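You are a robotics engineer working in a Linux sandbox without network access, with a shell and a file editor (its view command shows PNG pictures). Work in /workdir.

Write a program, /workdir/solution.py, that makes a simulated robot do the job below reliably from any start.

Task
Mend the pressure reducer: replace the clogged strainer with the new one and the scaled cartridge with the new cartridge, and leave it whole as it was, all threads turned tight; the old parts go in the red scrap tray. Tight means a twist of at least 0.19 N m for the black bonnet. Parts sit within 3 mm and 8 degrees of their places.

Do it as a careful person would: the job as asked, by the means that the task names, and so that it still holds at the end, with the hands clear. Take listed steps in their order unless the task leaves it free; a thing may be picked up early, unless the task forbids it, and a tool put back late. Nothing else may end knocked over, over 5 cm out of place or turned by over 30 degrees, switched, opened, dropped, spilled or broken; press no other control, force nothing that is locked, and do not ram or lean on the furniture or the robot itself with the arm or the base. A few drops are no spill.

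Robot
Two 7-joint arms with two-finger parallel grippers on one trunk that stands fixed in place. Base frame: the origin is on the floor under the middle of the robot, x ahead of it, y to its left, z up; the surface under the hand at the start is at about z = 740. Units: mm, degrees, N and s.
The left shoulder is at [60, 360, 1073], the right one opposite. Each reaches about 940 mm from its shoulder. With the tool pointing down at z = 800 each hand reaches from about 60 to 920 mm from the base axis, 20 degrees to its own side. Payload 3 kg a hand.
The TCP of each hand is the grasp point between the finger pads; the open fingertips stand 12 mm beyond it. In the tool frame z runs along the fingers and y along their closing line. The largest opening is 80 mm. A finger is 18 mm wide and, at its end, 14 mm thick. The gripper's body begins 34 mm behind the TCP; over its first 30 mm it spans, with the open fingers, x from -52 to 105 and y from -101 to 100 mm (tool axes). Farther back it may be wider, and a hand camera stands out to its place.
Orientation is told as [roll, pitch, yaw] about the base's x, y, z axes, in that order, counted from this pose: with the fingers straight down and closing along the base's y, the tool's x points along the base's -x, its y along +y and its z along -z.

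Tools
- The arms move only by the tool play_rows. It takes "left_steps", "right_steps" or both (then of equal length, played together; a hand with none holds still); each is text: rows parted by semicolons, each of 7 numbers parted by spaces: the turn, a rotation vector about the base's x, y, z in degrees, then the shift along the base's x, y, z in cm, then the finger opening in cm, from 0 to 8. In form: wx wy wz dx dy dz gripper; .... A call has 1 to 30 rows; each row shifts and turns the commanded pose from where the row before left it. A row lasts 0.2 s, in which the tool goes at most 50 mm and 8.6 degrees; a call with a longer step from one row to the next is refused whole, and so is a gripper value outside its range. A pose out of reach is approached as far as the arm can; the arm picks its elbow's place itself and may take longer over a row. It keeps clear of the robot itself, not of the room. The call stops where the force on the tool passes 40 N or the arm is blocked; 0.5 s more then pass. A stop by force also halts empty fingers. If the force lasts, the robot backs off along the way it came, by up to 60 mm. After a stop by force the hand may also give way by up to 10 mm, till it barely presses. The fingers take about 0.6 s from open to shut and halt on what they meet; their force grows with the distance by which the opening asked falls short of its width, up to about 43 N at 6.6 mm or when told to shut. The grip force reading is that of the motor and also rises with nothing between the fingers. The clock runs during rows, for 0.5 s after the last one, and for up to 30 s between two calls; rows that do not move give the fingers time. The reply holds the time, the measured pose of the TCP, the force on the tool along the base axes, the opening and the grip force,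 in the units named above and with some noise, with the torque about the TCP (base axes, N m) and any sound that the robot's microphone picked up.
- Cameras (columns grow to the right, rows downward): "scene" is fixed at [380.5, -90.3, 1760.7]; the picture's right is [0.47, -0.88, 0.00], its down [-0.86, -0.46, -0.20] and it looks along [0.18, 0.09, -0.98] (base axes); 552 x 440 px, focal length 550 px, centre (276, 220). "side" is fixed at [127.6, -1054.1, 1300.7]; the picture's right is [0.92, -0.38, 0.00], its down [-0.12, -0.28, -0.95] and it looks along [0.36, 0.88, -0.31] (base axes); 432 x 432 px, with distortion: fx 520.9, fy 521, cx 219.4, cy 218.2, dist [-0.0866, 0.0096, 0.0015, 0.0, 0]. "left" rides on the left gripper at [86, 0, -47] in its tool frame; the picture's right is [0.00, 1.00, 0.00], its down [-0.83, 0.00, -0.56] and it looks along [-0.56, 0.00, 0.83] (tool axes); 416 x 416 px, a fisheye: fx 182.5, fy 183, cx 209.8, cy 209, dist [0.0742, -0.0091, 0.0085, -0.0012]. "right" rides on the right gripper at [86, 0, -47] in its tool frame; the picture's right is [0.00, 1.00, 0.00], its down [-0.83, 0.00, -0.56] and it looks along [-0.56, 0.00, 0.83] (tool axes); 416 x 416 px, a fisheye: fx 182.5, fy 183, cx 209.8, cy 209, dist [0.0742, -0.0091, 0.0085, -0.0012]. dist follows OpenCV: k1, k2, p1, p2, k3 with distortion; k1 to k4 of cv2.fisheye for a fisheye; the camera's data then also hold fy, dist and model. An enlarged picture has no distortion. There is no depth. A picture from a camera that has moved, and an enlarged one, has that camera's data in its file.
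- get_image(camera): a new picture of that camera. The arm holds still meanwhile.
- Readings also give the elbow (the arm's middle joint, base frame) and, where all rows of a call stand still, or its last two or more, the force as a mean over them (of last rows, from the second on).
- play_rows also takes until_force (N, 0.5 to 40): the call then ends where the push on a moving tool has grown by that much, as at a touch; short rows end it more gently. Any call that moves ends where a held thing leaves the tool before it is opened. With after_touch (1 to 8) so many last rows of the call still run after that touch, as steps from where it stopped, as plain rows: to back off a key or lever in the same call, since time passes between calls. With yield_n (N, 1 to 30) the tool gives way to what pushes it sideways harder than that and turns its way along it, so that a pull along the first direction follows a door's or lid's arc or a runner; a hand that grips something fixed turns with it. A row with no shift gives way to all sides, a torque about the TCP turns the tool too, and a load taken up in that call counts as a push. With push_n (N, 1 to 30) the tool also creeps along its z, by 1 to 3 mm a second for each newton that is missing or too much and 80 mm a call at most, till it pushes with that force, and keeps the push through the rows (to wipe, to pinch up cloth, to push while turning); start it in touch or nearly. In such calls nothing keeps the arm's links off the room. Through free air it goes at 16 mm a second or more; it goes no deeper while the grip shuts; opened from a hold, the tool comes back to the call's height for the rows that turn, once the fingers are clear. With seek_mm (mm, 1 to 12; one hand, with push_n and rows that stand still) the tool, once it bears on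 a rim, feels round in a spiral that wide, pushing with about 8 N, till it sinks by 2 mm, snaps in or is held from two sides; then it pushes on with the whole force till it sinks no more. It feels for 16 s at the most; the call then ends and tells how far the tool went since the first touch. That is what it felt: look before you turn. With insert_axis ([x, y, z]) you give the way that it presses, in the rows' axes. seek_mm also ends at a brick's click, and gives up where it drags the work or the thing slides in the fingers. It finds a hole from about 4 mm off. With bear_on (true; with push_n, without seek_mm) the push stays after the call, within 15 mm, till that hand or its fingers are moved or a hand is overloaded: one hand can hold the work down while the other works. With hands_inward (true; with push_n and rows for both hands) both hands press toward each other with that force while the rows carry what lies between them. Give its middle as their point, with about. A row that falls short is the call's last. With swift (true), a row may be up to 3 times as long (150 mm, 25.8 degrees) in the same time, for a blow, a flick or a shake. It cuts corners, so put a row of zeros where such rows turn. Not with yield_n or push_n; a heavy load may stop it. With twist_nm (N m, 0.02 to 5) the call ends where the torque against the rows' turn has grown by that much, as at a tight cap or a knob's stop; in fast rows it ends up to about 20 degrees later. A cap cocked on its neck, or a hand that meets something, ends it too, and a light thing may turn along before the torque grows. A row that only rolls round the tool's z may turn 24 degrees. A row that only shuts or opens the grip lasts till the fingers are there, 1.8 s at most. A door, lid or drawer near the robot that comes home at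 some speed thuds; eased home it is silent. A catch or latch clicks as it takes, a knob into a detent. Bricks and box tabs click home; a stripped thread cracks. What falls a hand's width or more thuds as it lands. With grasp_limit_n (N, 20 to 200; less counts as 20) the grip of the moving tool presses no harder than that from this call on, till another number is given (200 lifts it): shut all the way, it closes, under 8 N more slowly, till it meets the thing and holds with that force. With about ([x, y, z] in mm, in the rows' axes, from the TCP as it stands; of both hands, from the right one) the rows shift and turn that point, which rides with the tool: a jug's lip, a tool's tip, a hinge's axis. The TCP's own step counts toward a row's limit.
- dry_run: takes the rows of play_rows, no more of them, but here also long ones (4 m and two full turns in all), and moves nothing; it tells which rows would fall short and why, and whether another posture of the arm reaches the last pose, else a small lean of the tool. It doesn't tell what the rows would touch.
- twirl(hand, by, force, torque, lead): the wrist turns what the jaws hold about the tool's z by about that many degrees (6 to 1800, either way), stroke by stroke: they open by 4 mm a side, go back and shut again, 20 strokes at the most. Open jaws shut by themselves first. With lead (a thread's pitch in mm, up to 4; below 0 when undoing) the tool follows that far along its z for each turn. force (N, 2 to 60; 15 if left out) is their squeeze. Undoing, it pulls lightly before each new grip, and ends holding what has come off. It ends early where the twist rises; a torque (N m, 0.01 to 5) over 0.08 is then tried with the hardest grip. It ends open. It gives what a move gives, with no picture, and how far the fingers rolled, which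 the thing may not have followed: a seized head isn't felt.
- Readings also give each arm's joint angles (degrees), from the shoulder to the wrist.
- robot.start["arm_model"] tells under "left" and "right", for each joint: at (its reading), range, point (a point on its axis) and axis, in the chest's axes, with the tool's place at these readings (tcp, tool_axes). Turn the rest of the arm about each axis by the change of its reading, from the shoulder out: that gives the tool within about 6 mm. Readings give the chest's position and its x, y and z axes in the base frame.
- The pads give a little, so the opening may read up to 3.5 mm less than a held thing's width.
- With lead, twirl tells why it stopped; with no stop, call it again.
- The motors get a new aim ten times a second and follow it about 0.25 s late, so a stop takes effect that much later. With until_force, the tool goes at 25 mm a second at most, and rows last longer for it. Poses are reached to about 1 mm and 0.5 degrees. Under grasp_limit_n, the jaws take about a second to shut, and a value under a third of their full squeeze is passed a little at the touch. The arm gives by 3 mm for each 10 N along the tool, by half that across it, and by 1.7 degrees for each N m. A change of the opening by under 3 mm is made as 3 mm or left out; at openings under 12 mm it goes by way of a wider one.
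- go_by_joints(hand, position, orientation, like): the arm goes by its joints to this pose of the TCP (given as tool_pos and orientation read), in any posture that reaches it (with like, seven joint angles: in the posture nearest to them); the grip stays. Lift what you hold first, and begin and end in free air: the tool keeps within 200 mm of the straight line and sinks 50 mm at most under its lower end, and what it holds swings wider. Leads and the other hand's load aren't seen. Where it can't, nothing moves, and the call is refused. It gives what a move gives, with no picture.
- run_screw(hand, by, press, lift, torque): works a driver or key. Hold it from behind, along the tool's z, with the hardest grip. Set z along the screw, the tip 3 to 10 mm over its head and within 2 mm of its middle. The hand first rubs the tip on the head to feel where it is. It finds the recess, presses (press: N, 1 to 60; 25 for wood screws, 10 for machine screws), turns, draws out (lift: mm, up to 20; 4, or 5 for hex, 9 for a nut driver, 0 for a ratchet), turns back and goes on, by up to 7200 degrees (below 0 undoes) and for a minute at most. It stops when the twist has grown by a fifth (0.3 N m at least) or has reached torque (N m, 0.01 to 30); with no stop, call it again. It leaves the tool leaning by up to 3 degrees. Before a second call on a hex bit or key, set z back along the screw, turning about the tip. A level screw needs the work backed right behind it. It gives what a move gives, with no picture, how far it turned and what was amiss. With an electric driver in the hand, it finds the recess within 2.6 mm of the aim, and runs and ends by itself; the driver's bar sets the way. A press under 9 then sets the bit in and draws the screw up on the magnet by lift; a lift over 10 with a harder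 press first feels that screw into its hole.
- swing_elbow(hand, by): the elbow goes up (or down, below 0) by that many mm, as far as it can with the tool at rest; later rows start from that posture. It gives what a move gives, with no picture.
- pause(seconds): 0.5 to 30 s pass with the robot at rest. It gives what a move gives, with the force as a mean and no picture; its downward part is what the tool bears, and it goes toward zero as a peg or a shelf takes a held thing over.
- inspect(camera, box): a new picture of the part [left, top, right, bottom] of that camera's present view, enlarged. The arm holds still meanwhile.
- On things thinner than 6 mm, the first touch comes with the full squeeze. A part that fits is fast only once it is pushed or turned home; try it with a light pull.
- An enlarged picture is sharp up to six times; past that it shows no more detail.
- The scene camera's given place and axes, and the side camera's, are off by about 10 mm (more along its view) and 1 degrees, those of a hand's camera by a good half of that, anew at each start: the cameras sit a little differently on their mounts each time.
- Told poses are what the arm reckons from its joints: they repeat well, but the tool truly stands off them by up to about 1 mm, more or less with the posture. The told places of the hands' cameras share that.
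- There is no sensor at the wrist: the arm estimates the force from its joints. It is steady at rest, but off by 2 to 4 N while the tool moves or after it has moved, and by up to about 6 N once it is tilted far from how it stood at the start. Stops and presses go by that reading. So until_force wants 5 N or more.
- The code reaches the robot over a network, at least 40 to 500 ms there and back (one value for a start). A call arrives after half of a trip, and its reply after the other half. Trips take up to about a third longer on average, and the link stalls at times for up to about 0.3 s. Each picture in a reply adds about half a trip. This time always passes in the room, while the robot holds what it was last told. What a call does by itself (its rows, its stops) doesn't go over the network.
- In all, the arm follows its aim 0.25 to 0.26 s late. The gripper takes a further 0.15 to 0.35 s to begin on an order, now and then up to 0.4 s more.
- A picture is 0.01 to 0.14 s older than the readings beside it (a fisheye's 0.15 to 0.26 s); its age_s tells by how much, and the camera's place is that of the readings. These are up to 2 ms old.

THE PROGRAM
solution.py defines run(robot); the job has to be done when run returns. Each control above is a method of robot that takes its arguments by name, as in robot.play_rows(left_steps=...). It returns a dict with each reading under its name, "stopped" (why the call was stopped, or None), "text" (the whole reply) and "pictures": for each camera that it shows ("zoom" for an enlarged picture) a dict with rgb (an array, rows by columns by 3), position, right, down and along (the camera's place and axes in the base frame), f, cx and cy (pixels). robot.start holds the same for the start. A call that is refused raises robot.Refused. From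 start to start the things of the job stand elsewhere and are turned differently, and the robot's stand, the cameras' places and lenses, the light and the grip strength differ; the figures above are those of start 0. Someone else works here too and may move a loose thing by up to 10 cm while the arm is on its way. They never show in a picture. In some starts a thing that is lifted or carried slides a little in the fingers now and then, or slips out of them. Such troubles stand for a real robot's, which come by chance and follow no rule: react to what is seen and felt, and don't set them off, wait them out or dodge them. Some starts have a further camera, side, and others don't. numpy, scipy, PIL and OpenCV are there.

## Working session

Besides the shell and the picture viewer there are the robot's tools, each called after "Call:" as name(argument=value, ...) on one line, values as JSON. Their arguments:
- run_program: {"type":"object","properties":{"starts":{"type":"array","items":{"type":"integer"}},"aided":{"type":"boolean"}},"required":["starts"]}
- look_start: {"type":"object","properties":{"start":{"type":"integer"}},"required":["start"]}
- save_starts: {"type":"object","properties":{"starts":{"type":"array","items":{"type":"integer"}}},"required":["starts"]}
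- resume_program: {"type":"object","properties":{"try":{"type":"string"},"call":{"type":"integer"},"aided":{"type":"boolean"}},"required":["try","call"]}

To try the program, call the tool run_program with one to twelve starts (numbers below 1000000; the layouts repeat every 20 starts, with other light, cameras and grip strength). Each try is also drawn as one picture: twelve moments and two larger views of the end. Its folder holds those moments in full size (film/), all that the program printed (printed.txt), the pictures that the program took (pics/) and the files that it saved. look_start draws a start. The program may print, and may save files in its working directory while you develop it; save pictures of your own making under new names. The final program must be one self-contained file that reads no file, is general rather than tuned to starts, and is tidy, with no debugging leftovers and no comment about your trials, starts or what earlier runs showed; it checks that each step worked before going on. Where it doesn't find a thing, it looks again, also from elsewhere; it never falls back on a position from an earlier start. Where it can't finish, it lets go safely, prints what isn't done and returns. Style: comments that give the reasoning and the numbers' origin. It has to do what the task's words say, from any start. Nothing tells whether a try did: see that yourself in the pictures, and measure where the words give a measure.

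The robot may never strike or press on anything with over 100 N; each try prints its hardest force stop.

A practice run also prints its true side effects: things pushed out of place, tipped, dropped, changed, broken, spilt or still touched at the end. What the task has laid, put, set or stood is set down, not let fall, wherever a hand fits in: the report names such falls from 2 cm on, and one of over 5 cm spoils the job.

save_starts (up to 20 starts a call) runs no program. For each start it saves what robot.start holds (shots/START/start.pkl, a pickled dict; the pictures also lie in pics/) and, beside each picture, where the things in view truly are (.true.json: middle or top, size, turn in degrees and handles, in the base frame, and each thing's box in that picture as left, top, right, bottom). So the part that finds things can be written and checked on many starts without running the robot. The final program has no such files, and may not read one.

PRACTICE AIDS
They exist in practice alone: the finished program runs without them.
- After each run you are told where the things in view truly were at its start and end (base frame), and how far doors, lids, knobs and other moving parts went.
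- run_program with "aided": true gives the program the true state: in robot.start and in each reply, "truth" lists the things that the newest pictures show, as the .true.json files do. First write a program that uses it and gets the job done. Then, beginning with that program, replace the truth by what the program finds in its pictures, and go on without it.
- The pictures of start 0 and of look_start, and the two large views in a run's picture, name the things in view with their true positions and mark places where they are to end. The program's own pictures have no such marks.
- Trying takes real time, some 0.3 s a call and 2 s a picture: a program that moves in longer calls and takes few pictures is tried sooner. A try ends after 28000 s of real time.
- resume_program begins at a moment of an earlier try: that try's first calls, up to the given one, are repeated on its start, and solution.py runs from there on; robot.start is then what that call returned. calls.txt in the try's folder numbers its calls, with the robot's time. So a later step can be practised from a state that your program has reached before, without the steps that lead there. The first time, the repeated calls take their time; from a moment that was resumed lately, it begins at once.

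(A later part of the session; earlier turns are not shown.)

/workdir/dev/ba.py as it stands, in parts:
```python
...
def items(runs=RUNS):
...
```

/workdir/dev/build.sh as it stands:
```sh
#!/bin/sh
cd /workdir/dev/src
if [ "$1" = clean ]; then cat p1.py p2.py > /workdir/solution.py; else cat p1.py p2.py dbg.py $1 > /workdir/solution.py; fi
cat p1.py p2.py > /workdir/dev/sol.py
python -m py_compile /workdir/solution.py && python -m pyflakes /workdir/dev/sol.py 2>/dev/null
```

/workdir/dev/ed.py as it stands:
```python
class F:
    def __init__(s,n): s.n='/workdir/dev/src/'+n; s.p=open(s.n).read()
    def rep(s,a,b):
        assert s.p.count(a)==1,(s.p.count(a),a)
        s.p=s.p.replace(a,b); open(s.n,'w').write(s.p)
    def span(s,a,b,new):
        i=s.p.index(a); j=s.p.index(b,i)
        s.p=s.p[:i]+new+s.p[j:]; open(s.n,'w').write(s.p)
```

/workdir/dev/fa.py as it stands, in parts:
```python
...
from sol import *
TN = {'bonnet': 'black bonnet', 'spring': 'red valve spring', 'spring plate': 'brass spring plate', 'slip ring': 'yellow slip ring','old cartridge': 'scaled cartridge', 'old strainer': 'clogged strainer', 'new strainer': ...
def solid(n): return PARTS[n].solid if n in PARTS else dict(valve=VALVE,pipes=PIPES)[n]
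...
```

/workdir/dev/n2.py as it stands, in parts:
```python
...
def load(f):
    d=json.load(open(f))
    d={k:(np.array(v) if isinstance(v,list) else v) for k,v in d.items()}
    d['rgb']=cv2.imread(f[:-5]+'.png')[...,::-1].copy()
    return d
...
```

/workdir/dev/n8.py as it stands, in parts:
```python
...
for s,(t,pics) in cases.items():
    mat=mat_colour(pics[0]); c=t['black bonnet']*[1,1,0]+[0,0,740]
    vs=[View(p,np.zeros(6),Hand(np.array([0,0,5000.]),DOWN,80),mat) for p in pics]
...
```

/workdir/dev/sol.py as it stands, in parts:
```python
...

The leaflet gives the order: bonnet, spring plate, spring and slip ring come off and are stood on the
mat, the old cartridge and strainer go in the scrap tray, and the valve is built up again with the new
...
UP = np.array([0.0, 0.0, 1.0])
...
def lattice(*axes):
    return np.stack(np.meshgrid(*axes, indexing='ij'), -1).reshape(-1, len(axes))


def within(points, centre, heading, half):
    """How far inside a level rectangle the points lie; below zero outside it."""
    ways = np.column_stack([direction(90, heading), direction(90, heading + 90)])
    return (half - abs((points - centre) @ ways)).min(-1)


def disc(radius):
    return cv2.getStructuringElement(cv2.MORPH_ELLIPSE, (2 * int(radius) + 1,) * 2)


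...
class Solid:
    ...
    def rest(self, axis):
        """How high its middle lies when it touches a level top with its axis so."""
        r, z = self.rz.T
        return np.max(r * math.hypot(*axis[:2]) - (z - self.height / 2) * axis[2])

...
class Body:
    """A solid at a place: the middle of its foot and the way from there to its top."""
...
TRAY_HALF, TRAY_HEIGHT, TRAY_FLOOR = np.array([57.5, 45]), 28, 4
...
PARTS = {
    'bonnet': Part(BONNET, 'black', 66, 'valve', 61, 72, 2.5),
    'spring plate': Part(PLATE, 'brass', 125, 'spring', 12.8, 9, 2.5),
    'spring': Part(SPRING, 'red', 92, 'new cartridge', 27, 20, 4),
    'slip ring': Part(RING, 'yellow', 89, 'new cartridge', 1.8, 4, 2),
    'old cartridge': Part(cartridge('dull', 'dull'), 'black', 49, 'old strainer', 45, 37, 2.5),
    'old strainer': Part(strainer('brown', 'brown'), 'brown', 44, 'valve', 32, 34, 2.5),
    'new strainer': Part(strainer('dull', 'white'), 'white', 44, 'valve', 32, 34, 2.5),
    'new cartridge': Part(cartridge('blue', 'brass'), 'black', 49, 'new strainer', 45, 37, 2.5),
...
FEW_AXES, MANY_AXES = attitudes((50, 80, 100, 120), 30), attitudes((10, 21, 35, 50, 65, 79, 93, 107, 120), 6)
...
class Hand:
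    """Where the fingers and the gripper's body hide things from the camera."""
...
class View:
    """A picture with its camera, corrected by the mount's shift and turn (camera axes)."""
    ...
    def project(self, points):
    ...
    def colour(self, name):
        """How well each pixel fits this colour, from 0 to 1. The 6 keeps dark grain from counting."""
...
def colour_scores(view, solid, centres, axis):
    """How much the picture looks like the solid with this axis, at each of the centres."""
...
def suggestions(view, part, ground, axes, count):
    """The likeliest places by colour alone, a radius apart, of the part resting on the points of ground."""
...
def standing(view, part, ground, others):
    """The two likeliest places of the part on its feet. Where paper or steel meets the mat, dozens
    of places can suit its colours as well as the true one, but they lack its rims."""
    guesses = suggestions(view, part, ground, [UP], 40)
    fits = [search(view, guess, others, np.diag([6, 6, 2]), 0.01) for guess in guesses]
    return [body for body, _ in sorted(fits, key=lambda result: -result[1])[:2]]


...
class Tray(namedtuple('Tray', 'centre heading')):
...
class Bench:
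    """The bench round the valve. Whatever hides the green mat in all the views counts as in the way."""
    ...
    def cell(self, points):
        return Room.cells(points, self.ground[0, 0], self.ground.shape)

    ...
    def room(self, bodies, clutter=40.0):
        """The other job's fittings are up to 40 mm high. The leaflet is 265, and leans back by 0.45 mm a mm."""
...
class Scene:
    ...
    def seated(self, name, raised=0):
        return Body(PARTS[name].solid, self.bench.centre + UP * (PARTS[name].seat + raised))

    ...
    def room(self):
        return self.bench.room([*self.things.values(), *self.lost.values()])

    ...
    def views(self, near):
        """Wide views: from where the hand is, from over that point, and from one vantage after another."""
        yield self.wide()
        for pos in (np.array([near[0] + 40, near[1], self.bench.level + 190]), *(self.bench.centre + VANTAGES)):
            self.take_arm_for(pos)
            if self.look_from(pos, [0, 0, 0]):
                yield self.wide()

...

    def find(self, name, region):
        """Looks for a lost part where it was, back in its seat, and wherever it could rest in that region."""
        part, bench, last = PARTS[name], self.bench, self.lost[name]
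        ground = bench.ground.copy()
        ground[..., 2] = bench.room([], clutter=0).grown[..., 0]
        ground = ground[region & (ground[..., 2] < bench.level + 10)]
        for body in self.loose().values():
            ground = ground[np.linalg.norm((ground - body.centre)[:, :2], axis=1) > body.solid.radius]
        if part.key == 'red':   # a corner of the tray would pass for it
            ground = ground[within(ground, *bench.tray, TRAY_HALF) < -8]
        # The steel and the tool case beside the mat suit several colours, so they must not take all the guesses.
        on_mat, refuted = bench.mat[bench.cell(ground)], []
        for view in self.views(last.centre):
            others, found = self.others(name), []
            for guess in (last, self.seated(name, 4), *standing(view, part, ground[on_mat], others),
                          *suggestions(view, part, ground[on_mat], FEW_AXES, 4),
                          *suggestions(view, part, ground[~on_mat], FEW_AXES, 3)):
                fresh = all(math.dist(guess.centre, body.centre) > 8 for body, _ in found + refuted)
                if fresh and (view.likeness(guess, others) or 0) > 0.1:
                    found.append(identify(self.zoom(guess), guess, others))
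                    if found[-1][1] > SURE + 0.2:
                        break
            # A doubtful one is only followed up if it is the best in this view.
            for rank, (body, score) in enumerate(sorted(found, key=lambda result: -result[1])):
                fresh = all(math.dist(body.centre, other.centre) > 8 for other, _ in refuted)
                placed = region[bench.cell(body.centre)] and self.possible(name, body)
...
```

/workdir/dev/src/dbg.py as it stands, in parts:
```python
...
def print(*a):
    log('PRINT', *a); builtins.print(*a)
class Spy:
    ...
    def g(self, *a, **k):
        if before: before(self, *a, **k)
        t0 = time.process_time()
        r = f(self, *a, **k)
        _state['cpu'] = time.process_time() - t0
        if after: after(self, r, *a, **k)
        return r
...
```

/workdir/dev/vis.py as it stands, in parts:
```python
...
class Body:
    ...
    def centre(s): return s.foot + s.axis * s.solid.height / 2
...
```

```bash
cd /workdir/dev && cat > n10.py <<'E'
import pickle
from sol import *
D=pickle.load(open('/workdir/runs/056_start2372/data.pkl','rb'))
def mk(i):
    d=D[i]; p=dict(d['pic']); p['rgb']=cv2.imdecode(p['rgb'],1)
    return View(p,d['mount'],Hand(d['pos'],d['rot'],d['gap']),d['mat'])
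ims=[]; part=PARTS['old cartridge']; c=np.array([479,73,761.])
for i in (114,123,132,138,146,154):
    v=mk(i); uv=v.project(c).astype(int)
    best=max(((s.max(),a,g[np.argmax(s)]) for a in FEW_AXES for g in [np.array([479,73,744.])+lattice(np.arange(-20,21,4),np.arange(-20,21,4),[0])+UP*part.solid.rest(a)] for s in [colour_scores(v,part.solid,g,a)]),key=lambda r:r[0])
    print(i,D[i]['pos'].round(),uv,best, D[i]['truth'].get('scaled cartridge'))
    pad=lambda im: cv2.copyMakeBorder(im,60,60,60,60,0)[max(uv[1]+15,0):max(uv[1]+15,0)+90,max(uv[0]+15,0):max(uv[0]+15,0)+90]
    row=[pad(v.picture['rgb'])]+[pad(np.dstack([v.colour(k)*255]*3).astype(np.uint8)) for k in ('black','dull')]
    ims.append(np.vstack([cv2.resize(r,(250,250),interpolation=cv2.INTER_NEAREST) for r in row]))
cv2.imwrite('m.png',np.hstack(ims)[...,::-1])
E
python n10.py
```

```text
114 [562.  97. 875.] [180  98] (np.float64(0.7484075389802456), array([-0.64925591,  0.5731202 , -0.5       ]), array([475.        ,  73.        , 765.45448267])) {'name': 'scaled cartridge', 'centre': [479.0, 73.0, 761.0], 'size': [37.0, 37.0, 59.0], 'yaw': -45.0, 'tilt': 78, 'foot_top_z': [737.0, 786.0]}
123 [601.  98. 930.] [178  63] (np.float64(0.7605266273021698), array([-0.87205427,  0.45756711,  0.17364818]), array([479.        ,  69.        , 761.84310642])) {'name': 'scaled cartridge', 'centre': [479.0, 73.0, 761.0], 'size': [37.0, 37.0, 59.0], 'yaw': -45.0, 'tilt': 78, 'foot_top_z': [737.0, 786.0]}
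132 [ 621.  -85. 1040.] [301  69] (np.float64(0.7401065193116665), array([ 0.84177902, -0.20348976, -0.5       ]), array([459.        ,  85.        , 765.45448267])) {'name': 'scaled cartridge', 'centre': [479.0, 73.0, 761.0], 'size': [37.0, 37.0, 59.0], 'yaw': -45.0, 'tilt': 78, 'foot_top_z': [737.0, 786.0]}
138 [ 534.  -85. 1040.] [294 120] (np.float64(0.6893225212115794), array([-0.51969778,  0.8365169 ,  0.17364818]), array([475.        ,  69.        , 761.84310642])) {'name': 'scaled cartridge', 'centre': [479.0, 73.0, 761.0], 'size': [37.0, 37.0, 59.0], 'yaw': -45.0, 'tilt': 78, 'foot_top_z': [737.0, 786.0]}
146 [ 594.   65. 1040.] [210  78] (np.float64(0.77324771694839), array([-0.51969778,  0.8365169 ,  0.17364818]), array([475.        ,  69.        , 761.84310642])) {'name': 'scaled cartridge', 'centre': [479.0, 73.0, 761.0], 'size': [37.0, 37.0, 59.0], 'yaw': -45.0, 'tilt': 78, 'foot_top_z': [737.0, 786.0]}
154 [ 594. -235. 1040.] [365 103] (np.float64(0.7425828957930207), array([ 0.98480775,  0.        , -0.17364818]), array([459.        ,  73.        , 764.44782908])) {'name': 'scaled cartridge', 'centre': [479.0, 73.0, 761.0], 'size': [37.0, 37.0, 59.0], 'yaw': -45.0, 'tilt': 78, 'foot_top_z': [737.0, 786.0]}
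```

View /workdir/dev/m.png

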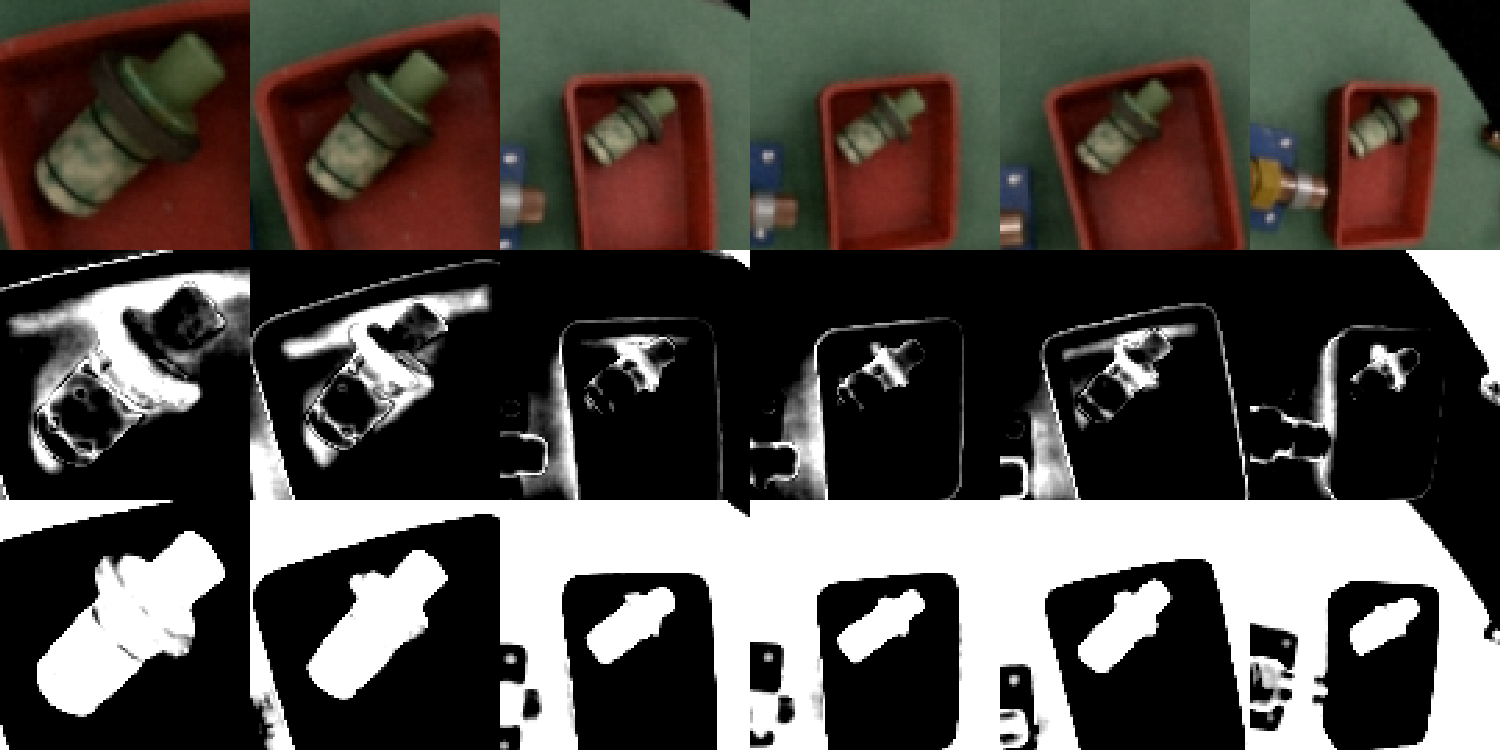

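```bash
cd /workdir/dev && cat > n11.py <<'E'
import pickle, glob, sys, collections
from sol import *
TN = {'bonnet': 'black bonnet', 'spring': 'red valve spring', 'spring plate': 'brass spring plate', 'slip ring': 'yellow slip ring',
      'old cartridge': 'scaled cartridge', 'old strainer': 'clogged strainer', 'new strainer': 'new strainer', 'new cartridge': 'new cartridge'}
cases=[]
for f in sorted(glob.glob('/workdir/runs/0[345]?_start*/data.pkl')):
    try: D=pickle.load(open(f,'rb')); B=pickle.load(open(f.replace('data','bench'),'rb'))
    except Exception: continue
    if not D or 'side' not in D[0] or not D[-1]['truth']: continue
    def mk(d):
        p=dict(d['pic']); p['rgb']=cv2.imdecode(p['rgb'],1)
        return View(p,d['mount'],Hand(d['pos'],d['rot'],d['gap']),d['mat'])
    wide=[i for i,d in enumerate(D) if d['pic'].get('model')=='fisheye']
    first=[i for i in wide if D[i]['tag']=='' and D[i]['side']=='right'][-4:]
    start=next((i for i,d in enumerate(D) if d['tag'].startswith('pick')),None)
    if start is None or len(first)<4: continue
    bench=None; eps=[]
    for i in wide:
        d=D[i]
        if i>start and d['tag'].startswith('find ') and d['tag'][5:] in TN:
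            name=d['tag'][5:]
            if D[i-1]['tag']!=d['tag']: eps.append((name,d['pos'].copy(),[]))
            if eps and eps[-1][0]==name and TN[name] in d['truth']: eps[-1][2].append(d)
    for name,near,ds in eps:
        if not ds: continue
        t=ds[-1]['truth'][TN[name]]
        if t['tilt']<12 or t['centre'][2]>790 or t['centre'][2]<735: continue
        cases.append(dict(run=f.split('/')[-2],name=name,near=near,ds=ds[:4],true=np.array(t['centre']),centre=B['centre'],first=[D[i] for i in first],scrap=ds[-1]['truth']['scrap']))
print(len(cases),collections.Counter(c['name'] for c in cases)); print(np.percentile([np.linalg.norm((c['true']-c['near'])[:2]) for c in cases],[50,75,90,95,100]))
pickle.dump(cases,open('n11.pkl','wb'))
E
python n11.py; cat > n12.py <<'E'
import pickle, collections
from sol import *
cases=pickle.load(open('n11.pkl','rb'))
def mk(d):
    p=dict(d['pic']); p['rgb']=cv2.imdecode(p['rgb'],1)
    return View(p,d['mount'],Hand(d['pos'],d['rot'],d['gap']),d['mat'])
def setup(c):
    bench=Bench(c['centre'],[mk(d) for d in c['first']]); bench.tray=Tray(np.array([*c['scrap']['top'][:2],740.]),c['scrap']['yaw']+90)
    bench.clutter &= within(bench.ground, *bench.tray, TRAY_HALF) < -14
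    bench.clutter &= bench.ground[...,1]>c['centre'][1]+200
    ground=bench.ground.copy(); ground[...,2]=bench.room([],clutter=0).grown[...,0]
    ground=ground[bench.top&~ndimage.binary_dilation(bench.clutter, disc(2))&(ground[...,2]<bench.level+10)]
    bodies={n:Body(PARTS[n].solid,*fa) for n,fa in c['ds'][0]['things'].items() if n in PARTS}
    for b in bodies.values():
        if b.centre[2]<795 and math.dist(b.centre[:2],c['centre'][:2])>15: ground=ground[np.linalg.norm((ground-b.centre)[:,:2],axis=1)>b.solid.radius]
    if c['name']=='spring': ground=ground[within(ground,*bench.tray,TRAY_HALF)<-8]
    return bench,ground
if __name__=='__main__':
  for c in cases:
    bench,ground=setup(c); part=PARTS[c['name']]; out=[]
    for d in c['ds'][:3]:
        v=mk(d); r=[]
        for g in (ground[bench.mat[bench.cell(ground)]],ground[np.linalg.norm((ground-c['near'])[:,:2],axis=1)<130]):
            bs=suggestions(v,part,g,FEW_AXES,30)
            r.append(next((i for i,b in enumerate(bs) if math.dist(b.centre[:2],c['true'][:2])<20),99))
        out.append(tuple(r))
    if min(o[0] for o in out)>0: print(c['run'],c['name'],(c['true']-c['centre']).round(),round(math.dist(c['true'][:2],c['near'][:2])),out,flush=True)
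E
time python n12.py
```

```text
116 Counter({'spring plate': 36, 'bonnet': 22, 'spring': 19, 'new cartridge': 16, 'new strainer': 13, 'old strainer': 5, 'old cartridge': 3, 'slip ring': 2})
[ 27.4729423   48.09393656  89.35803055 126.55839466 455.92351332]
030_start110 bonnet [ 134. -263.   22.] 156 [(99, 99)]
030_start117 spring plate [ 168. -108.   11.] 47 [(10, 4), (1, 0)]
046_start2360 bonnet [186.  38.  22.] 28 [(1, 0)]
046_start2360 new strainer [109. -31.  17.] 17 [(1, 0)]
046_start2361 bonnet [150. 181.  21.] 43 [(2, 0)]
046_start2361 bonnet [ -91. -155.   21.] 44 [(1, 1), (1, 0)]
046_start2362 bonnet [145.  10.  22.] 39 [(19, 3)]
046_start2362 new strainer [ 26. 137.  17.] 16 [(6, 1)]
046_start2363 bonnet [ 83. 170.  22.] 25 [(99, 20), (99, 99), (2, 2)]
046_start2364 spring plate [-91. 210.  12.] 17 [(1, 0)]
046_start2364 bonnet [-62. 257.  22.] 40 [(10, 2)]
047_start2365 new strainer [-32. 249.  17.] 26 [(1, 1)]
047_start2365 bonnet [ 98. -17.  22.] 27 [(7, 5)]
047_start2366 bonnet [ 85. 111.  22.] 26 [(4, 1)]
047_start2367 spring plate [-17. 229.  12.] 13 [(1, 0)]
047_start2367 new strainer [123. 125.  16.] 11 [(7, 1)]
047_start2367 bonnet [ 142. -137.   22.] 30 [(1, 0)]
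047_start2368 bonnet [ 79. 192.  22.] 15 [(13, 3), (2, 1)]
047_start2369 new strainer [-65.  36.  16.] 12 [(2, 0)]
048_start2374 slip ring [78. 46.  3.] 22 [(1, 1)]
048_start2375 bonnet [70. 51. 22.] 82 [(99, 99)]
048_start2375 bonnet [68. 91. 22.] 66 [(18, 8), (7, 1)]
048_start2379 spring plate [ 205. -106.   12.] 88 [(1, 1)]
048_start2379 spring plate [ 126. -311.   11.] 123 [(99, 99), (99, 99), (99, 99)]
051_start3003 old strainer [ 237. -350.   16.] 326 [(99, 99), (99, 99), (99, 99)]
051_start3006 old cartridge [93. 69. 17.] 54 [(3, 2)]
051_start3008 spring [  10. -240.   12.] 87 [(99, 0)]
053_start3002 old cartridge [87. 76. 17.] 37 [(11, 3), (1, 0)]
053_start3006 bonnet [-82.  48.  22.] 211 [(1, 99), (99, 99), (99, 99)]
053_start3009 bonnet [  85. -139.   22.] 33 [(99, 99), (2, 2)]
053_start3009 spring plate [  36. -238.   10.] 99 [(99, 0)]
053_start3009 spring plate [  12. -286.   10.] 54 [(99, 0)]
056_start2372 old cartridge [-55. 158.  21.] 86 [(15, 0), (22, 1), (99, 9)]
real	2m34.458s
user	2m30.371s
sys	0m0.910s
```

```bash
cd /workdir/dev && python - <<'E'
from ed import F
f=F('p2.py')
f.rep("""        # The steel and the tool case beside the mat suit several colours, so they must not take all the guesses.
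        on_mat, refuted = bench.mat[bench.cell(ground)], []
        for view in self.views(last.centre):
            others, found = self.others(name), []
            for guess in (last, self.seated(name, 4), *standing(view, part, ground[on_mat], others),
                          *suggestions(view, part, ground[on_mat], FEW_AXES, 4),
                          *suggestions(view, part, ground[~on_mat], FEW_AXES, 3)):
""","""        untried, refuted = np.ones(len(ground), bool), []
        for view in self.views(last.centre):
            others, found = self.others(name), []
            for guess in self.leads(name, view, ground, untried):
""")
f.rep('''    def find(self, name, region):
        """Looks for a lost part where it was, back in its seat, and wherever it could rest in that region."""
''','''    def leads(self, name, view, ground, untried):
        """Yields guesses at a lost part: where it was, back in its seat, and on the points of ground.

        Shadows, the steel and the tool case can suit its colours better than it does itself. So each zone gives
        its two likeliest places, and then two that no view has tried yet. The first zone reaches a good way
        past the 100 mm by which someone may move a part; then come the rest of the mat and what is beside it.
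        """
        part, last = PARTS[name], self.lost[name]
        near = np.linalg.norm((ground - last.centre)[:, :2], axis=1) < 130
        on_mat = self.bench.mat[self.bench.cell(ground)]
        yield from (last, self.seated(name, 4))
        yield from standing(view, part, ground[on_mat], self.others(name))
        for zone, again in itertools.product((near, ~near & on_mat, ~near & ~on_mat), (True, False)):
            for guess in suggestions(view, part, ground[zone & (untried | again)], FEW_AXES, 2):
                untried &= np.linalg.norm((ground - guess.centre)[:, :2], axis=1) > part.solid.radius
                yield guess

    def find(self, name, region):
        """Looks for a lost part wherever it could rest in that region, from one place after another."""
''')
E
./build.sh x8.py; awk 'length>120' sol.py; grep -n "def find(self" -A32 src/p2.py; grep -n "647\.\|653\." ../runs/056_start2372/calls.txt
```

```text
524:    def find(self, name, region):
525-        """Looks for a lost part wherever it could rest in that region, from one place after another."""
526-        part, bench, last = PARTS[name], self.bench, self.lost[name]
527-        ground = bench.ground.copy()
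528-        ground[..., 2] = bench.room([], clutter=0).grown[..., 0]
529-        ground = ground[region & (ground[..., 2] < bench.level + 10)]
530-        for body in self.loose().values():
531-            ground = ground[np.linalg.norm((ground - body.centre)[:, :2], axis=1) > body.solid.radius]
532-        if part.key == 'red':   # a corner of the tray would pass for it
533-            ground = ground[within(ground, *bench.tray, TRAY_HALF) < -8]
534-        untried, refuted = np.ones(len(ground), bool), []
535-        for view in self.views(last.centre):
536-            others, found = self.others(name), []
537-            for guess in self.leads(name, view, ground, untried):
538-                fresh = all(math.dist(guess.centre, body.centre) > 8 for body, _ in found + refuted)
539-                if fresh and (view.likeness(guess, others) or 0) > 0.1:
540-                    found.append(identify(self.zoom(guess), guess, others))
541-                    if found[-1][1] > SURE + 0.2:
542-                        break
543-            # A doubtful one is only followed up if it is the best in this view.
544-            for rank, (body, score) in enumerate(sorted(found, key=lambda result: -result[1])):
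545-                fresh = all(math.dist(body.centre, other.centre) > 8 for other, _ in refuted)
546-                placed = region[bench.cell(body.centre)] and self.possible(name, body)
547-                if fresh and placed and score > SURE - 0.1 * (rank == 0):
548-                    if self.confirm(name, body):
549-                        return True
550-                    self.lost[name] = last
551-                    refuted.append((body, score))
552-        return False
553-
554-    def find_lost(self):
555-        while self.lost:
556-            name, last = next(iter(self.lost.items()))
372:372 647.9 s play_rows
375:375 653.4 s play_rows
376:376 653.5 s get_image
```

Call:
run_program(starts=[2372,2360,2361,2363,2365,2366,2369,2374,2376,2379], aided=true)

```text
start 2372: the program ran to its end; ended at 1088 s after 715 calls; force stops 0; side effects: none; picture: runs/057_start2372/film.png
truly, at the start (base frame, mm): new strainer middle [717.0, -67.0, 759.0], turned 91.0 degrees; new cartridge middle [469.0, -162.0, 769.0], turned -175.0 degrees; black bonnet middle [535.0, -85.0, 857.0], turned -90.0 degrees; scrap top [507.0, 86.0, 744.0], turned -77.0 degrees; red scrap tray middle [507.0, 86.0, 754.0], turned -77.0 degrees; long cut tube middle [592.0, 210.0, 754.0], turned 0.0 degrees; bright copper tee middle [447.0, 236.0, 749.0], turned 175.0 degrees; long cut tube middle [640.0, 210.0, 754.0], turned 0.0 degrees; red-handled ball valve middle [504.0, 299.0, 765.0], turned -84.0 degrees; long cut tube middle [688.0, 210.0, 754.0], turned 0.0 degrees; bright end cap middle [452.0, 345.0, 747.0], turned 90.0 degrees
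truly, at the end (base frame, mm): new strainer middle [535.0, -85.0, 803.0], turned -16.0 degrees; new cartridge middle [535.0, -84.0, 818.0], turned -175.0 degrees; black bonnet middle [535.0, -85.0, 857.0], turned 93.0 degrees; clogged strainer middle [483.0, 81.0, 763.0], turned -135.0 degrees; scaled cartridge middle [532.0, 94.0, 773.0], turned -90.0 degrees; scrap top [507.0, 86.0, 744.0], turned -77.0 degrees; red scrap tray middle [507.0, 86.0, 754.0], turned -77.0 degrees; bright copper tee middle [447.0, 236.0, 749.0], turned 175.0 degrees; long cut tube middle [592.0, 210.0, 754.0], turned 0.0 degrees; long cut tube middle [640.0, 210.0, 754.0], turned 0.0 degrees; red-handled ball valve middle [504.0, 299.0, 765.0], turned -84.0 degrees; long cut tube middle [688.0, 210.0, 754.0], turned 0.0 degrees; bright end cap middle [452.0, 345.0, 747.0], turned 90.0 degrees; blue-handled ball valve middle [484.0, 512.0, 765.0], turned -98.0 degrees; bright end cap middle [450.0, 455.0, 747.0], turned 90.0 degrees; bright end cap middle [444.0, 400.0, 747.0], turned 90.0 degrees
Trouble: the held thing left the tool
Trouble: the held thing left the tool
Trouble: the held thing left the tool
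Trouble: the held thing left the tool
The bonnet sinks no more and bears a twist of 0.72 N m.
Done.

start 2360: the program ran to its end; ended at 817 s after 472 calls; force stops 0; side effects: pv strainer old on the floor; pv strainer old was dropped, not set down; picture: runs/057_start2360/film.png
truly, at the start (base frame, mm): new strainer middle [639.0, -149.0, 759.0], turned -178.0 degrees; new cartridge middle [613.0, 1.0, 769.0], turned 73.0 degrees; black bonnet middle [535.0, -35.0, 857.0], turned -90.0 degrees; scrap top [481.0, 180.0, 744.0], turned -75.0 degrees; long cut tube middle [592.0, 260.0, 754.0], turned 0.0 degrees; red-handled ball valve middle [504.0, 349.0, 765.0], turned -84.0 degrees; long cut tube middle [640.0, 260.0, 754.0], turned 0.0 degrees; red scrap tray middle [481.0, 180.0, 754.0], turned -75.0 degrees; bright copper tee middle [447.0, 286.0, 749.0], turned 175.0 degrees; long cut tube middle [688.0, 260.0, 754.0], turned 0.0 degrees; bright end cap middle [452.0, 395.0, 747.0], turned 90.0 degrees; bright copper elbow middle [517.0, 456.0, 749.0], turned 155.0 degrees; bright end cap middle [444.0, 450.0, 747.0], turned 90.0 degrees; bright end cap middle [450.0, 505.0, 747.0], turned 90.0 degrees
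truly, at the end (base frame, mm): new strainer middle [720.0, -97.0, 759.0], turned -177.0 degrees; new cartridge middle [614.0, 0.0, 769.0], turned 72.0 degrees; yellow slip ring middle [727.0, -179.0, 744.0], turned -45.0 degrees; red valve spring middle [583.0, -179.0, 760.0], turned -149.0 degrees; brass spring plate middle [663.0, -179.0, 751.0], turned -120.0 degrees; black bonnet middle [631.0, -98.0, 791.0], turned -85.0 degrees; scaled cartridge middle [457.0, 176.0, 773.0], turned -90.0 degrees; scrap top [481.0, 180.0, 744.0], turned -75.0 degrees; blue-handled ball valve middle [484.0, 562.0, 765.0], turned -98.0 degrees; bright end cap middle [444.0, 450.0, 747.0], turned 90.0 degrees; bright end cap middle [450.0, 505.0, 747.0], turned 90.0 degrees; bright end cap middle [452.0, 395.0, 747.0], turned 90.0 degrees; bright copper elbow middle [517.0, 456.0, 749.0], turned 155.0 degrees; red-handled ball valve middle [504.0, 349.0, 765.0], turned -84.0 degrees; medium cut tube middle [558.0, 622.0, 778.0], turned 90.0 degrees; bright copper tee middle [457.0, 634.0, 749.0], turned -172.0 degrees
Trouble: the new strainer may have been moved
Trouble: the held thing left the tool
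Trouble: the held thing left the tool
Stopped: the old strainer is nowhere to be seen. Not done: scrap the old strainer, fit the new strainer, fit the new cartridge, fit the slip ring, fit the spring, fit the spring plate, fit the bonnet, tighten the bonnet

start 2361: the program ran to its end; ended at 1427 s after 751 calls; force stops 0; side effects: none; picture: runs/057_start2361/film.png
truly, at the start (base frame, mm): new strainer middle [481.0, -183.0, 759.0], turned 10.0 degrees; new cartridge middle [585.0, -136.0, 769.0], turned -48.0 degrees; black bonnet middle [485.0, -35.0, 857.0], turned -90.0 degrees; scrap top [421.0, 159.0, 744.0], turned -109.0 degrees; long cut tube middle [590.0, 260.0, 754.0], turned 0.0 degrees; long cut tube middle [638.0, 260.0, 754.0], turned 0.0 degrees; long cut tube middle [542.0, 260.0, 754.0], turned 0.0 degrees; red-handled ball valve middle [454.0, 349.0, 765.0], turned -84.0 degrees; red scrap tray middle [421.0, 159.0, 754.0], turned -109.0 degrees; pressure reducer leaflet middle [821.0, -10.0, 873.0], turned -83.0 degrees; bright copper tee middle [397.0, 286.0, 749.0], turned 175.0 degrees; blue soldering case middle [695.0, -520.0, 759.0], turned -90.0 degrees
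truly, at the end (base frame, mm): new strainer middle [485.0, -36.0, 803.0], turned 5.0 degrees; new cartridge middle [486.0, -36.0, 818.0], turned -48.0 degrees; black bonnet middle [485.0, -35.0, 857.0], turned 94.0 degrees; clogged strainer middle [445.0, 151.0, 763.0], turned 156.0 degrees; scaled cartridge middle [398.0, 168.0, 773.0], turned -90.0 degrees; scrap top [421.0, 159.0, 744.0], turned -109.0 degrees; red scrap tray middle [421.0, 159.0, 754.0], turned -109.0 degrees; long cut tube middle [542.0, 260.0, 754.0], turned 0.0 degrees; bright copper tee middle [397.0, 286.0, 749.0], turned 175.0 degrees; long cut tube middle [590.0, 260.0, 754.0], turned 0.0 degrees; red-handled ball valve middle [454.0, 349.0, 765.0], turned -84.0 degrees; long cut tube middle [638.0, 260.0, 754.0], turned 0.0 degrees; bright end cap middle [402.0, 395.0, 747.0], turned 90.0 degrees; blue-handled ball valve middle [434.0, 562.0, 765.0], turned -98.0 degrees; bright end cap middle [400.0, 505.0, 747.0], turned 90.0 degrees; bright end cap middle [394.0, 450.0, 747.0], turned 90.0 degrees
Trouble: the held thing left the tool
Trouble: the held thing left the tool
Trouble: the held thing left the tool
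Trouble: the held thing left the tool
The bonnet sinks no more and bears a twist of 0.42 N m.
Done.

start 2363: the program ran to its end; ended at 1014 s after 621 calls; force stops 0; side effects: none; picture: runs/057_start2363/film.png
truly, at the start (base frame, mm): new strainer middle [568.0, -181.0, 759.0], turned 88.0 degrees; new cartridge middle [695.0, -132.0, 769.0], turned 8.0 degrees; black bonnet middle [535.0, -35.0, 857.0], turned -90.0 degrees; scrap top [487.0, 174.0, 744.0], turned -54.0 degrees; red scrap tray middle [487.0, 174.0, 754.0], turned -54.0 degrees; long cut tube middle [592.0, 260.0, 754.0], turned 0.0 degrees; long cut tube middle [640.0, 260.0, 754.0], turned 0.0 degrees; bright copper tee middle [447.0, 286.0, 749.0], turned 175.0 degrees; red-handled ball valve middle [504.0, 349.0, 765.0], turned -84.0 degrees; long cut tube middle [688.0, 260.0, 754.0], turned 0.0 degrees
truly, at the end (base frame, mm): new strainer middle [535.0, -34.0, 803.0], turned 88.0 degrees; new cartridge middle [536.0, -34.0, 818.0], turned 7.0 degrees; black bonnet middle [535.0, -35.0, 857.0], turned 93.0 degrees; clogged strainer middle [466.0, 160.0, 763.0], turned -39.0 degrees; scaled cartridge middle [503.0, 189.0, 773.0], turned -91.0 degrees; scrap top [487.0, 174.0, 744.0], turned -54.0 degrees; red scrap tray middle [487.0, 174.0, 754.0], turned -54.0 degrees; bright copper tee middle [447.0, 286.0, 749.0], turned 175.0 degrees; long cut tube middle [592.0, 260.0, 754.0], turned 0.0 degrees; red-handled ball valve middle [504.0, 349.0, 765.0], turned -84.0 degrees; long cut tube middle [640.0, 260.0, 754.0], turned 0.0 degrees; bright end cap middle [452.0, 395.0, 747.0], turned 90.0 degrees; long cut tube middle [688.0, 260.0, 754.0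], turned 0.0 degrees; blue-handled ball valve middle [484.0, 562.0, 765.0], turned -98.0 degrees; bright end cap middle [444.0, 450.0, 747.0], turned 90.0 degrees; bright end cap middle [450.0, 505.0, 747.0], turned 90.0 degrees
Trouble: the held thing left the tool
Trouble: the held thing left the tool
Trouble: the held thing left the tool
Trouble: the held thing left the tool
The bonnet sinks no more and bears a twist of 0.56 N m.
Done.

start 2365: the program ran to its end; ended at 1037 s after 665 calls; force stops 0; side effects: none; picture: runs/057_start2365/film.png
truly, at the start (base frame, mm): new strainer middle [583.0, -110.0, 759.0], turned 55.0 degrees; new cartridge middle [654.0, -17.0, 769.0], turned 164.0 degrees; black bonnet middle [485.0, -35.0, 857.0], turned -90.0 degrees; scrap top [554.0, 120.0, 744.0], turned -108.0 degrees; red scrap tray middle [554.0, 120.0, 754.0], turned -108.0 degrees; long cut tube middle [590.0, 260.0, 754.0], turned 0.0 degrees; long cut tube middle [542.0, 260.0, 754.0], turned 0.0 degrees; long cut tube middle [638.0, 260.0, 754.0], turned 0.0 degrees
truly, at the end (base frame, mm): new strainer middle [485.0, -34.0, 803.0], turned 52.0 degrees; new cartridge middle [484.0, -34.0, 818.0], turned 164.0 degrees; black bonnet middle [485.0, -35.0, 857.0], turned 31.0 degrees; clogged strainer middle [530.0, 127.0, 763.0], turned -91.0 degrees; scaled cartridge middle [576.0, 114.0, 773.0], turned -89.0 degrees; scrap top [554.0, 120.0, 744.0], turned -108.0 degrees; red scrap tray middle [554.0, 120.0, 754.0], turned -108.0 degrees; long cut tube middle [542.0, 260.0, 754.0], turned 0.0 degrees; long cut tube middle [590.0, 260.0, 754.0], turned 0.0 degrees; long cut tube middle [638.0, 260.0, 754.0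], turned 0.0 degrees; bright copper tee middle [397.0, 286.0, 749.0], turned 175.0 degrees; red-handled ball valve middle [454.0, 349.0, 765.0], turned -84.0 degrees; blue-handled ball valve middle [434.0, 562.0, 765.0], turned -98.0 degrees; bright end cap middle [400.0, 505.0, 747.0], turned 90.0 degrees; bright end cap middle [394.0, 450.0, 747.0], turned 90.0 degrees; pressure reducer leaflet middle [850.0, -23.0, 873.0], turned -101.0 degrees
Trouble: the held thing left the tool
Trouble: the held thing left the tool
Trouble: the held thing left the tool
Trouble: the held thing left the tool
The bonnet sinks no more and bears a twist of 0.52 N m.
Done.

start 2366: the program ran to its end; ended at 472 s after 240 calls; force stops 0; side effects: none; picture: runs/057_start2366/film.png
truly, at the start (base frame, mm): new strainer middle [457.0, -44.0, 759.0], turned 60.0 degrees; new cartridge middle [646.0, -158.0, 769.0], turned -4.0 degrees; black bonnet middle [585.0, 15.0, 857.0], turned -90.0 degrees; scrap top [534.0, 195.0, 744.0], turned -101.0 degrees; red-handled ball valve middle [554.0, 399.0, 765.0], turned -84.0 degrees; long cut tube middle [642.0, 310.0, 754.0], turned 0.0 degrees; long cut tube middle [690.0, 310.0, 754.0], turned 0.0 degrees; bright copper tee middle [497.0, 336.0, 749.0], turned 175.0 degrees; bright end cap middle [502.0, 445.0, 747.0], turned 90.0 degrees; bright copper elbow middle [568.0, 506.0, 749.0], turned 155.0 degrees; long cut tube middle [738.0, 310.0, 754.0], turned 0.0 degrees; bright end cap middle [494.0, 500.0, 747.0], turned 90.0 degrees; red scrap tray middle [534.0, 195.0, 754.0], turned -101.0 degrees; bright end cap middle [500.0, 555.0, 747.0], turned 90.0 degrees; blue-handled ball valve middle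 [534.0, 612.0, 765.0], turned -98.0 degrees; medium cut tube middle [608.0, 672.0, 778.0], turned 90.0 degrees
truly, at the end (base frame, mm): new strainer middle [457.0, -44.0, 759.0], turned 60.0 degrees; new cartridge middle [662.0, -186.0, 757.0], turned 21.0 degrees; yellow slip ring middle [585.0, 15.0, 833.0], turned -90.0 degrees; red valve spring middle [585.0, 15.0, 852.0], turned -90.0 degrees; brass spring plate middle [685.0, -85.0, 751.0], turned -155.0 degrees; black bonnet middle [681.0, -48.0, 791.0], turned -117.0 degrees; clogged strainer middle [585.0, 15.0, 803.0], turned -90.0 degrees; scaled cartridge middle [585.0, 15.0, 818.0], turned -90.0 degrees; scrap top [534.0, 195.0, 744.0], turned -101.0 degrees; pressure reducer leaflet middle [863.0, -13.0, 873.0], turned -89.0 degrees; bright end cap middle [494.0, 500.0, 747.0], turned 90.0 degrees; bright end cap middle [502.0, 445.0, 747.0], turned 90.0 degrees; bright end cap middle [500.0, 555.0, 747.0], turned 90.0 degrees; red-handled ball valve middle [554.0, 399.0, 765.0], turned -84.0 degrees; red scrap tray middle [534.0, 195.0, 754.0], turned -101.0 degrees; blue-handled ball valve middle [534.0, 612.0, 765.0], turned -98.0 degrees
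Trouble: the held thing left the tool
Trouble: the new cartridge may have been moved
Stopped: the new cartridge is nowhere to be seen. Not done: take off the spring plate, take off the spring, take off the slip ring, scrap the old cartridge, scrap the old strainer, fit the new strainer, fit the new cartridge, fit the slip ring, fit the spring, fit the spring plate, fit the bonnet, tighten the bonnet

start 2369: the program ran to its end; ended at 1246 s after 541 calls; force stops 0; side effects: none; picture: runs/057_start2369/film.png
truly, at the start (base frame, mm): new strainer middle [586.0, 120.0, 759.0], turned -27.0 degrees; new cartridge middle [369.0, -102.0, 769.0], turned 83.0 degrees; black bonnet middle [485.0, 65.0, 857.0], turned -90.0 degrees; scrap top [482.0, 239.0, 744.0], turned -97.0 degrees; pressure reducer leaflet middle [759.0, 46.0, 873.0], turned -95.0 degrees; bright copper tee middle [397.0, 386.0, 749.0], turned 175.0 degrees; red-handled ball valve middle [454.0, 449.0, 765.0], turned -84.0 degrees; red scrap tray middle [482.0, 239.0, 754.0], turned -97.0 degrees; long cut tube middle [542.0, 360.0, 754.0], turned 0.0 degrees; long cut tube middle [590.0, 360.0, 754.0], turned 0.0 degrees; bright end cap middle [402.0, 495.0, 747.0], turned 90.0 degrees
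truly, at the end (base frame, mm): new strainer middle [510.0, -242.0, 757.0], turned -56.0 degrees; new cartridge middle [369.0, -102.0, 769.0], turned 83.0 degrees; yellow slip ring middle [485.0, 65.0, 833.0], turned -90.0 degrees; red valve spring middle [548.0, 58.0, 752.0], turned -95.0 degrees; brass spring plate middle [518.0, -79.0, 751.0], turned -139.0 degrees; black bonnet middle [582.0, -14.0, 791.0], turned -147.0 degrees; clogged strainer middle [485.0, 65.0, 803.0], turned -90.0 degrees; scaled cartridge middle [485.0, 65.0, 818.0], turned -90.0 degrees; scrap top [482.0, 239.0, 744.0], turned -97.0 degrees; pressure reducer leaflet middle [759.0, 46.0, 873.0], turned -95.0 degrees; red-handled ball valve middle [454.0, 449.0, 765.0], turned -84.0 degrees; bright end cap middle [402.0, 495.0, 747.0], turned 90.0 degrees; bright end cap middle [394.0, 550.0, 747.0], turned 90.0 degrees; bright copper tee middle [397.0, 386.0, 749.0], turned 175.0 degrees; bright copper elbow middle [467.0, 556.0, 749.0], turned 155.0 degrees; bright end cap middle [400.0, 605.0, 747.0], turned 90.0 degrees
Trouble: the held thing left the tool
Trouble: stopped in row 9 (right hand): the held thing left the tool
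Stopped: the new strainer is nowhere to be seen. Not done: take off the spring, take off the slip ring, scrap the old cartridge, scrap the old strainer, fit the new strainer, fit the new cartridge, fit the slip ring, fit the spring, fit the spring plate, fit the bonnet, tighten the bonnet

start 2374: the program ran to its end; ended at 1093 s after 635 calls; force stops 0; side effects: none; picture: runs/057_start2374/film.png
truly, at the start (base frame, mm): new strainer middle [595.0, -87.0, 759.0], turned -55.0 degrees; new cartridge middle [465.0, -176.0, 769.0], turned -95.0 degrees; black bonnet middle [485.0, -35.0, 857.0], turned -90.0 degrees; scrap top [438.0, 158.0, 744.0], turned -116.0 degrees; long cut tube middle [590.0, 260.0, 754.0], turned 0.0 degrees; long cut tube middle [542.0, 260.0, 754.0], turned 0.0 degrees; long cut tube middle [638.0, 260.0, 754.0], turned 0.0 degrees; pressure reducer leaflet middle [795.0, -53.0, 873.0], turned -93.0 degrees
truly, at the end (base frame, mm): new strainer middle [485.0, -35.0, 803.0], turned -44.0 degrees; new cartridge middle [486.0, -36.0, 818.0], turned -95.0 degrees; black bonnet middle [485.0, -35.0, 857.0], turned 123.0 degrees; clogged strainer middle [459.0, 148.0, 763.0], turned 90.0 degrees; scaled cartridge middle [419.0, 167.0, 773.0], turned -88.0 degrees; scrap top [438.0, 158.0, 744.0], turned -116.0 degrees; red scrap tray middle [438.0, 158.0, 754.0], turned -116.0 degrees; long cut tube middle [542.0, 260.0, 754.0], turned 0.0 degrees; bright copper tee middle [397.0, 286.0, 749.0], turned 175.0 degrees; long cut tube middle [590.0, 260.0, 754.0], turned 0.0 degrees; red-handled ball valve middle [454.0, 349.0, 765.0], turned -84.0 degrees; long cut tube middle [638.0, 260.0, 754.0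], turned 0.0 degrees; bright end cap middle [402.0, 395.0, 747.0], turned 90.0 degrees; blue-handled ball valve middle [434.0, 562.0, 765.0], turned -98.0 degrees; bright end cap middle [400.0, 505.0, 747.0], turned 90.0 degrees; bright end cap middle [394.0, 450.0, 747.0], turned 90.0 degrees
Trouble: the held thing left the tool
Trouble: the new strainer may have been moved
Trouble: the held thing left the tool
Trouble: the held thing left the tool
Trouble: the held thing left the tool
Trouble: stopped in row 8 (right hand): the held thing left the tool
The bonnet sinks no more and bears a twist of 0.60 N m.
Done.

start 2376: the program ran to its end; ended at 1016 s after 652 calls; force stops 0; side effects: none; picture: runs/057_start2376/film.png
truly, at the start (base frame, mm): new strainer middle [455.0, -261.0, 759.0], turned 88.0 degrees; new cartridge middle [636.0, -231.0, 769.0], turned -148.0 degrees; black bonnet middle [535.0, -135.0, 857.0], turned -90.0 degrees; scrap top [487.0, 53.0, 744.0], turned -62.0 degrees; long cut tube middle [640.0, 160.0, 754.0], turned 0.0 degrees; long cut tube middle [688.0, 160.0, 754.0], turned 0.0 degrees; long cut tube middle [592.0, 160.0, 754.0], turned 0.0 degrees; red-handled ball valve middle [504.0, 249.0, 765.0], turned -84.0 degrees; bright copper tee middle [447.0, 186.0, 749.0], turned 175.0 degrees; red scrap tray middle [487.0, 53.0, 754.0], turned -62.0 degrees; riser leaflet middle [899.0, 350.0, 873.0], turned -90.0 degrees; bright copper elbow middle [518.0, 356.0, 749.0], turned 155.0 degrees
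truly, at the end (base frame, mm): new strainer middle [535.0, -135.0, 803.0], turned 88.0 degrees; new cartridge middle [536.0, -135.0, 818.0], turned 72.0 degrees; black bonnet middle [535.0, -135.0, 857.0], turned 48.0 degrees; clogged strainer middle [466.0, 44.0, 763.0], turned -85.0 degrees; scaled cartridge middle [513.0, 54.0, 761.0], turned -69.0 degrees; scrap top [488.0, 54.0, 744.0], turned -62.0 degrees; red scrap tray middle [488.0, 54.0, 754.0], turned -62.0 degrees; bright copper tee middle [447.0, 186.0, 749.0], turned 175.0 degrees; long cut tube middle [592.0, 160.0, 754.0], turned 0.0 degrees; red-handled ball valve middle [504.0, 249.0, 765.0], turned -84.0 degrees; long cut tube middle [640.0, 160.0, 754.0], turned 0.0 degrees; long cut tube middle [688.0, 160.0, 754.0], turned 0.0 degrees; bright end cap middle [452.0, 295.0, 747.0], turned 90.0 degrees; blue-handled ball valve middle [484.0, 462.0, 765.0], turned -98.0 degrees; medium cut tube middle [558.0, 522.0, 778.0], turned 90.0 degrees; bright copper tee middle [457.0, 534.0, 749.0], turned -172.0 degrees
Trouble: stopped in row 4 (right hand): the held thing left the tool
Trouble: the held thing left the tool
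Trouble: the held thing left the tool
Trouble: the held thing left the tool
Trouble: the held thing left the tool
Trouble: the slip ring may have been moved
The bonnet sinks no more and bears a twist of 0.49 N m.
Done.

start 2379: the program ran to its end; ended at 944 s after 642 calls; force stops 0; side effects: none; picture: runs/057_start2379/film.png
truly, at the start (base frame, mm): new strainer middle [572.0, -194.0, 759.0], turned 148.0 degrees; new cartridge middle [401.0, -122.0, 769.0], turned 122.0 degrees; black bonnet middle [485.0, -85.0, 857.0], turned -90.0 degrees; scrap top [479.0, 95.0, 744.0], turned -87.0 degrees; long cut tube middle [590.0, 210.0, 754.0], turned 0.0 degrees; long cut tube middle [638.0, 210.0, 754.0], turned 0.0 degrees; long cut tube middle [542.0, 210.0, 754.0], turned 0.0 degrees
truly, at the end (base frame, mm): new strainer middle [485.0, -84.0, 803.0], turned 149.0 degrees; new cartridge middle [485.0, -84.0, 818.0], turned 122.0 degrees; black bonnet middle [485.0, -85.0, 857.0], turned 93.0 degrees; clogged strainer middle [454.0, 92.0, 763.0], turned -93.0 degrees; scaled cartridge middle [505.0, 97.0, 773.0], turned -91.0 degrees; scrap top [479.0, 95.0, 744.0], turned -87.0 degrees; red scrap tray middle [479.0, 95.0, 754.0], turned -87.0 degrees; long cut tube middle [542.0, 210.0, 754.0], turned 0.0 degrees; bright copper tee middle [397.0, 236.0, 749.0], turned 175.0 degrees; long cut tube middle [590.0, 210.0, 754.0], turned 0.0 degrees; red-handled ball valve middle [454.0, 299.0, 765.0], turned -84.0 degrees; long cut tube middle [638.0, 210.0, 754.0], turned 0.0 degrees; blue-handled ball valve middle [434.0, 512.0, 765.0], turned -98.0 degrees; bright end cap middle [402.0, 345.0, 747.0], turned 90.0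 degrees; medium cut tube middle [508.0, 572.0, 778.0], turned 90.0 degrees; bright end cap middle [400.0, 455.0, 747.0], turned 90.0 degrees
Trouble: the held thing left the tool
Trouble: the held thing left the tool
Trouble: the held thing left the tool
Trouble: the held thing left the tool
The bonnet sinks no more and bears a twist of 0.57 N m.
Done.
```

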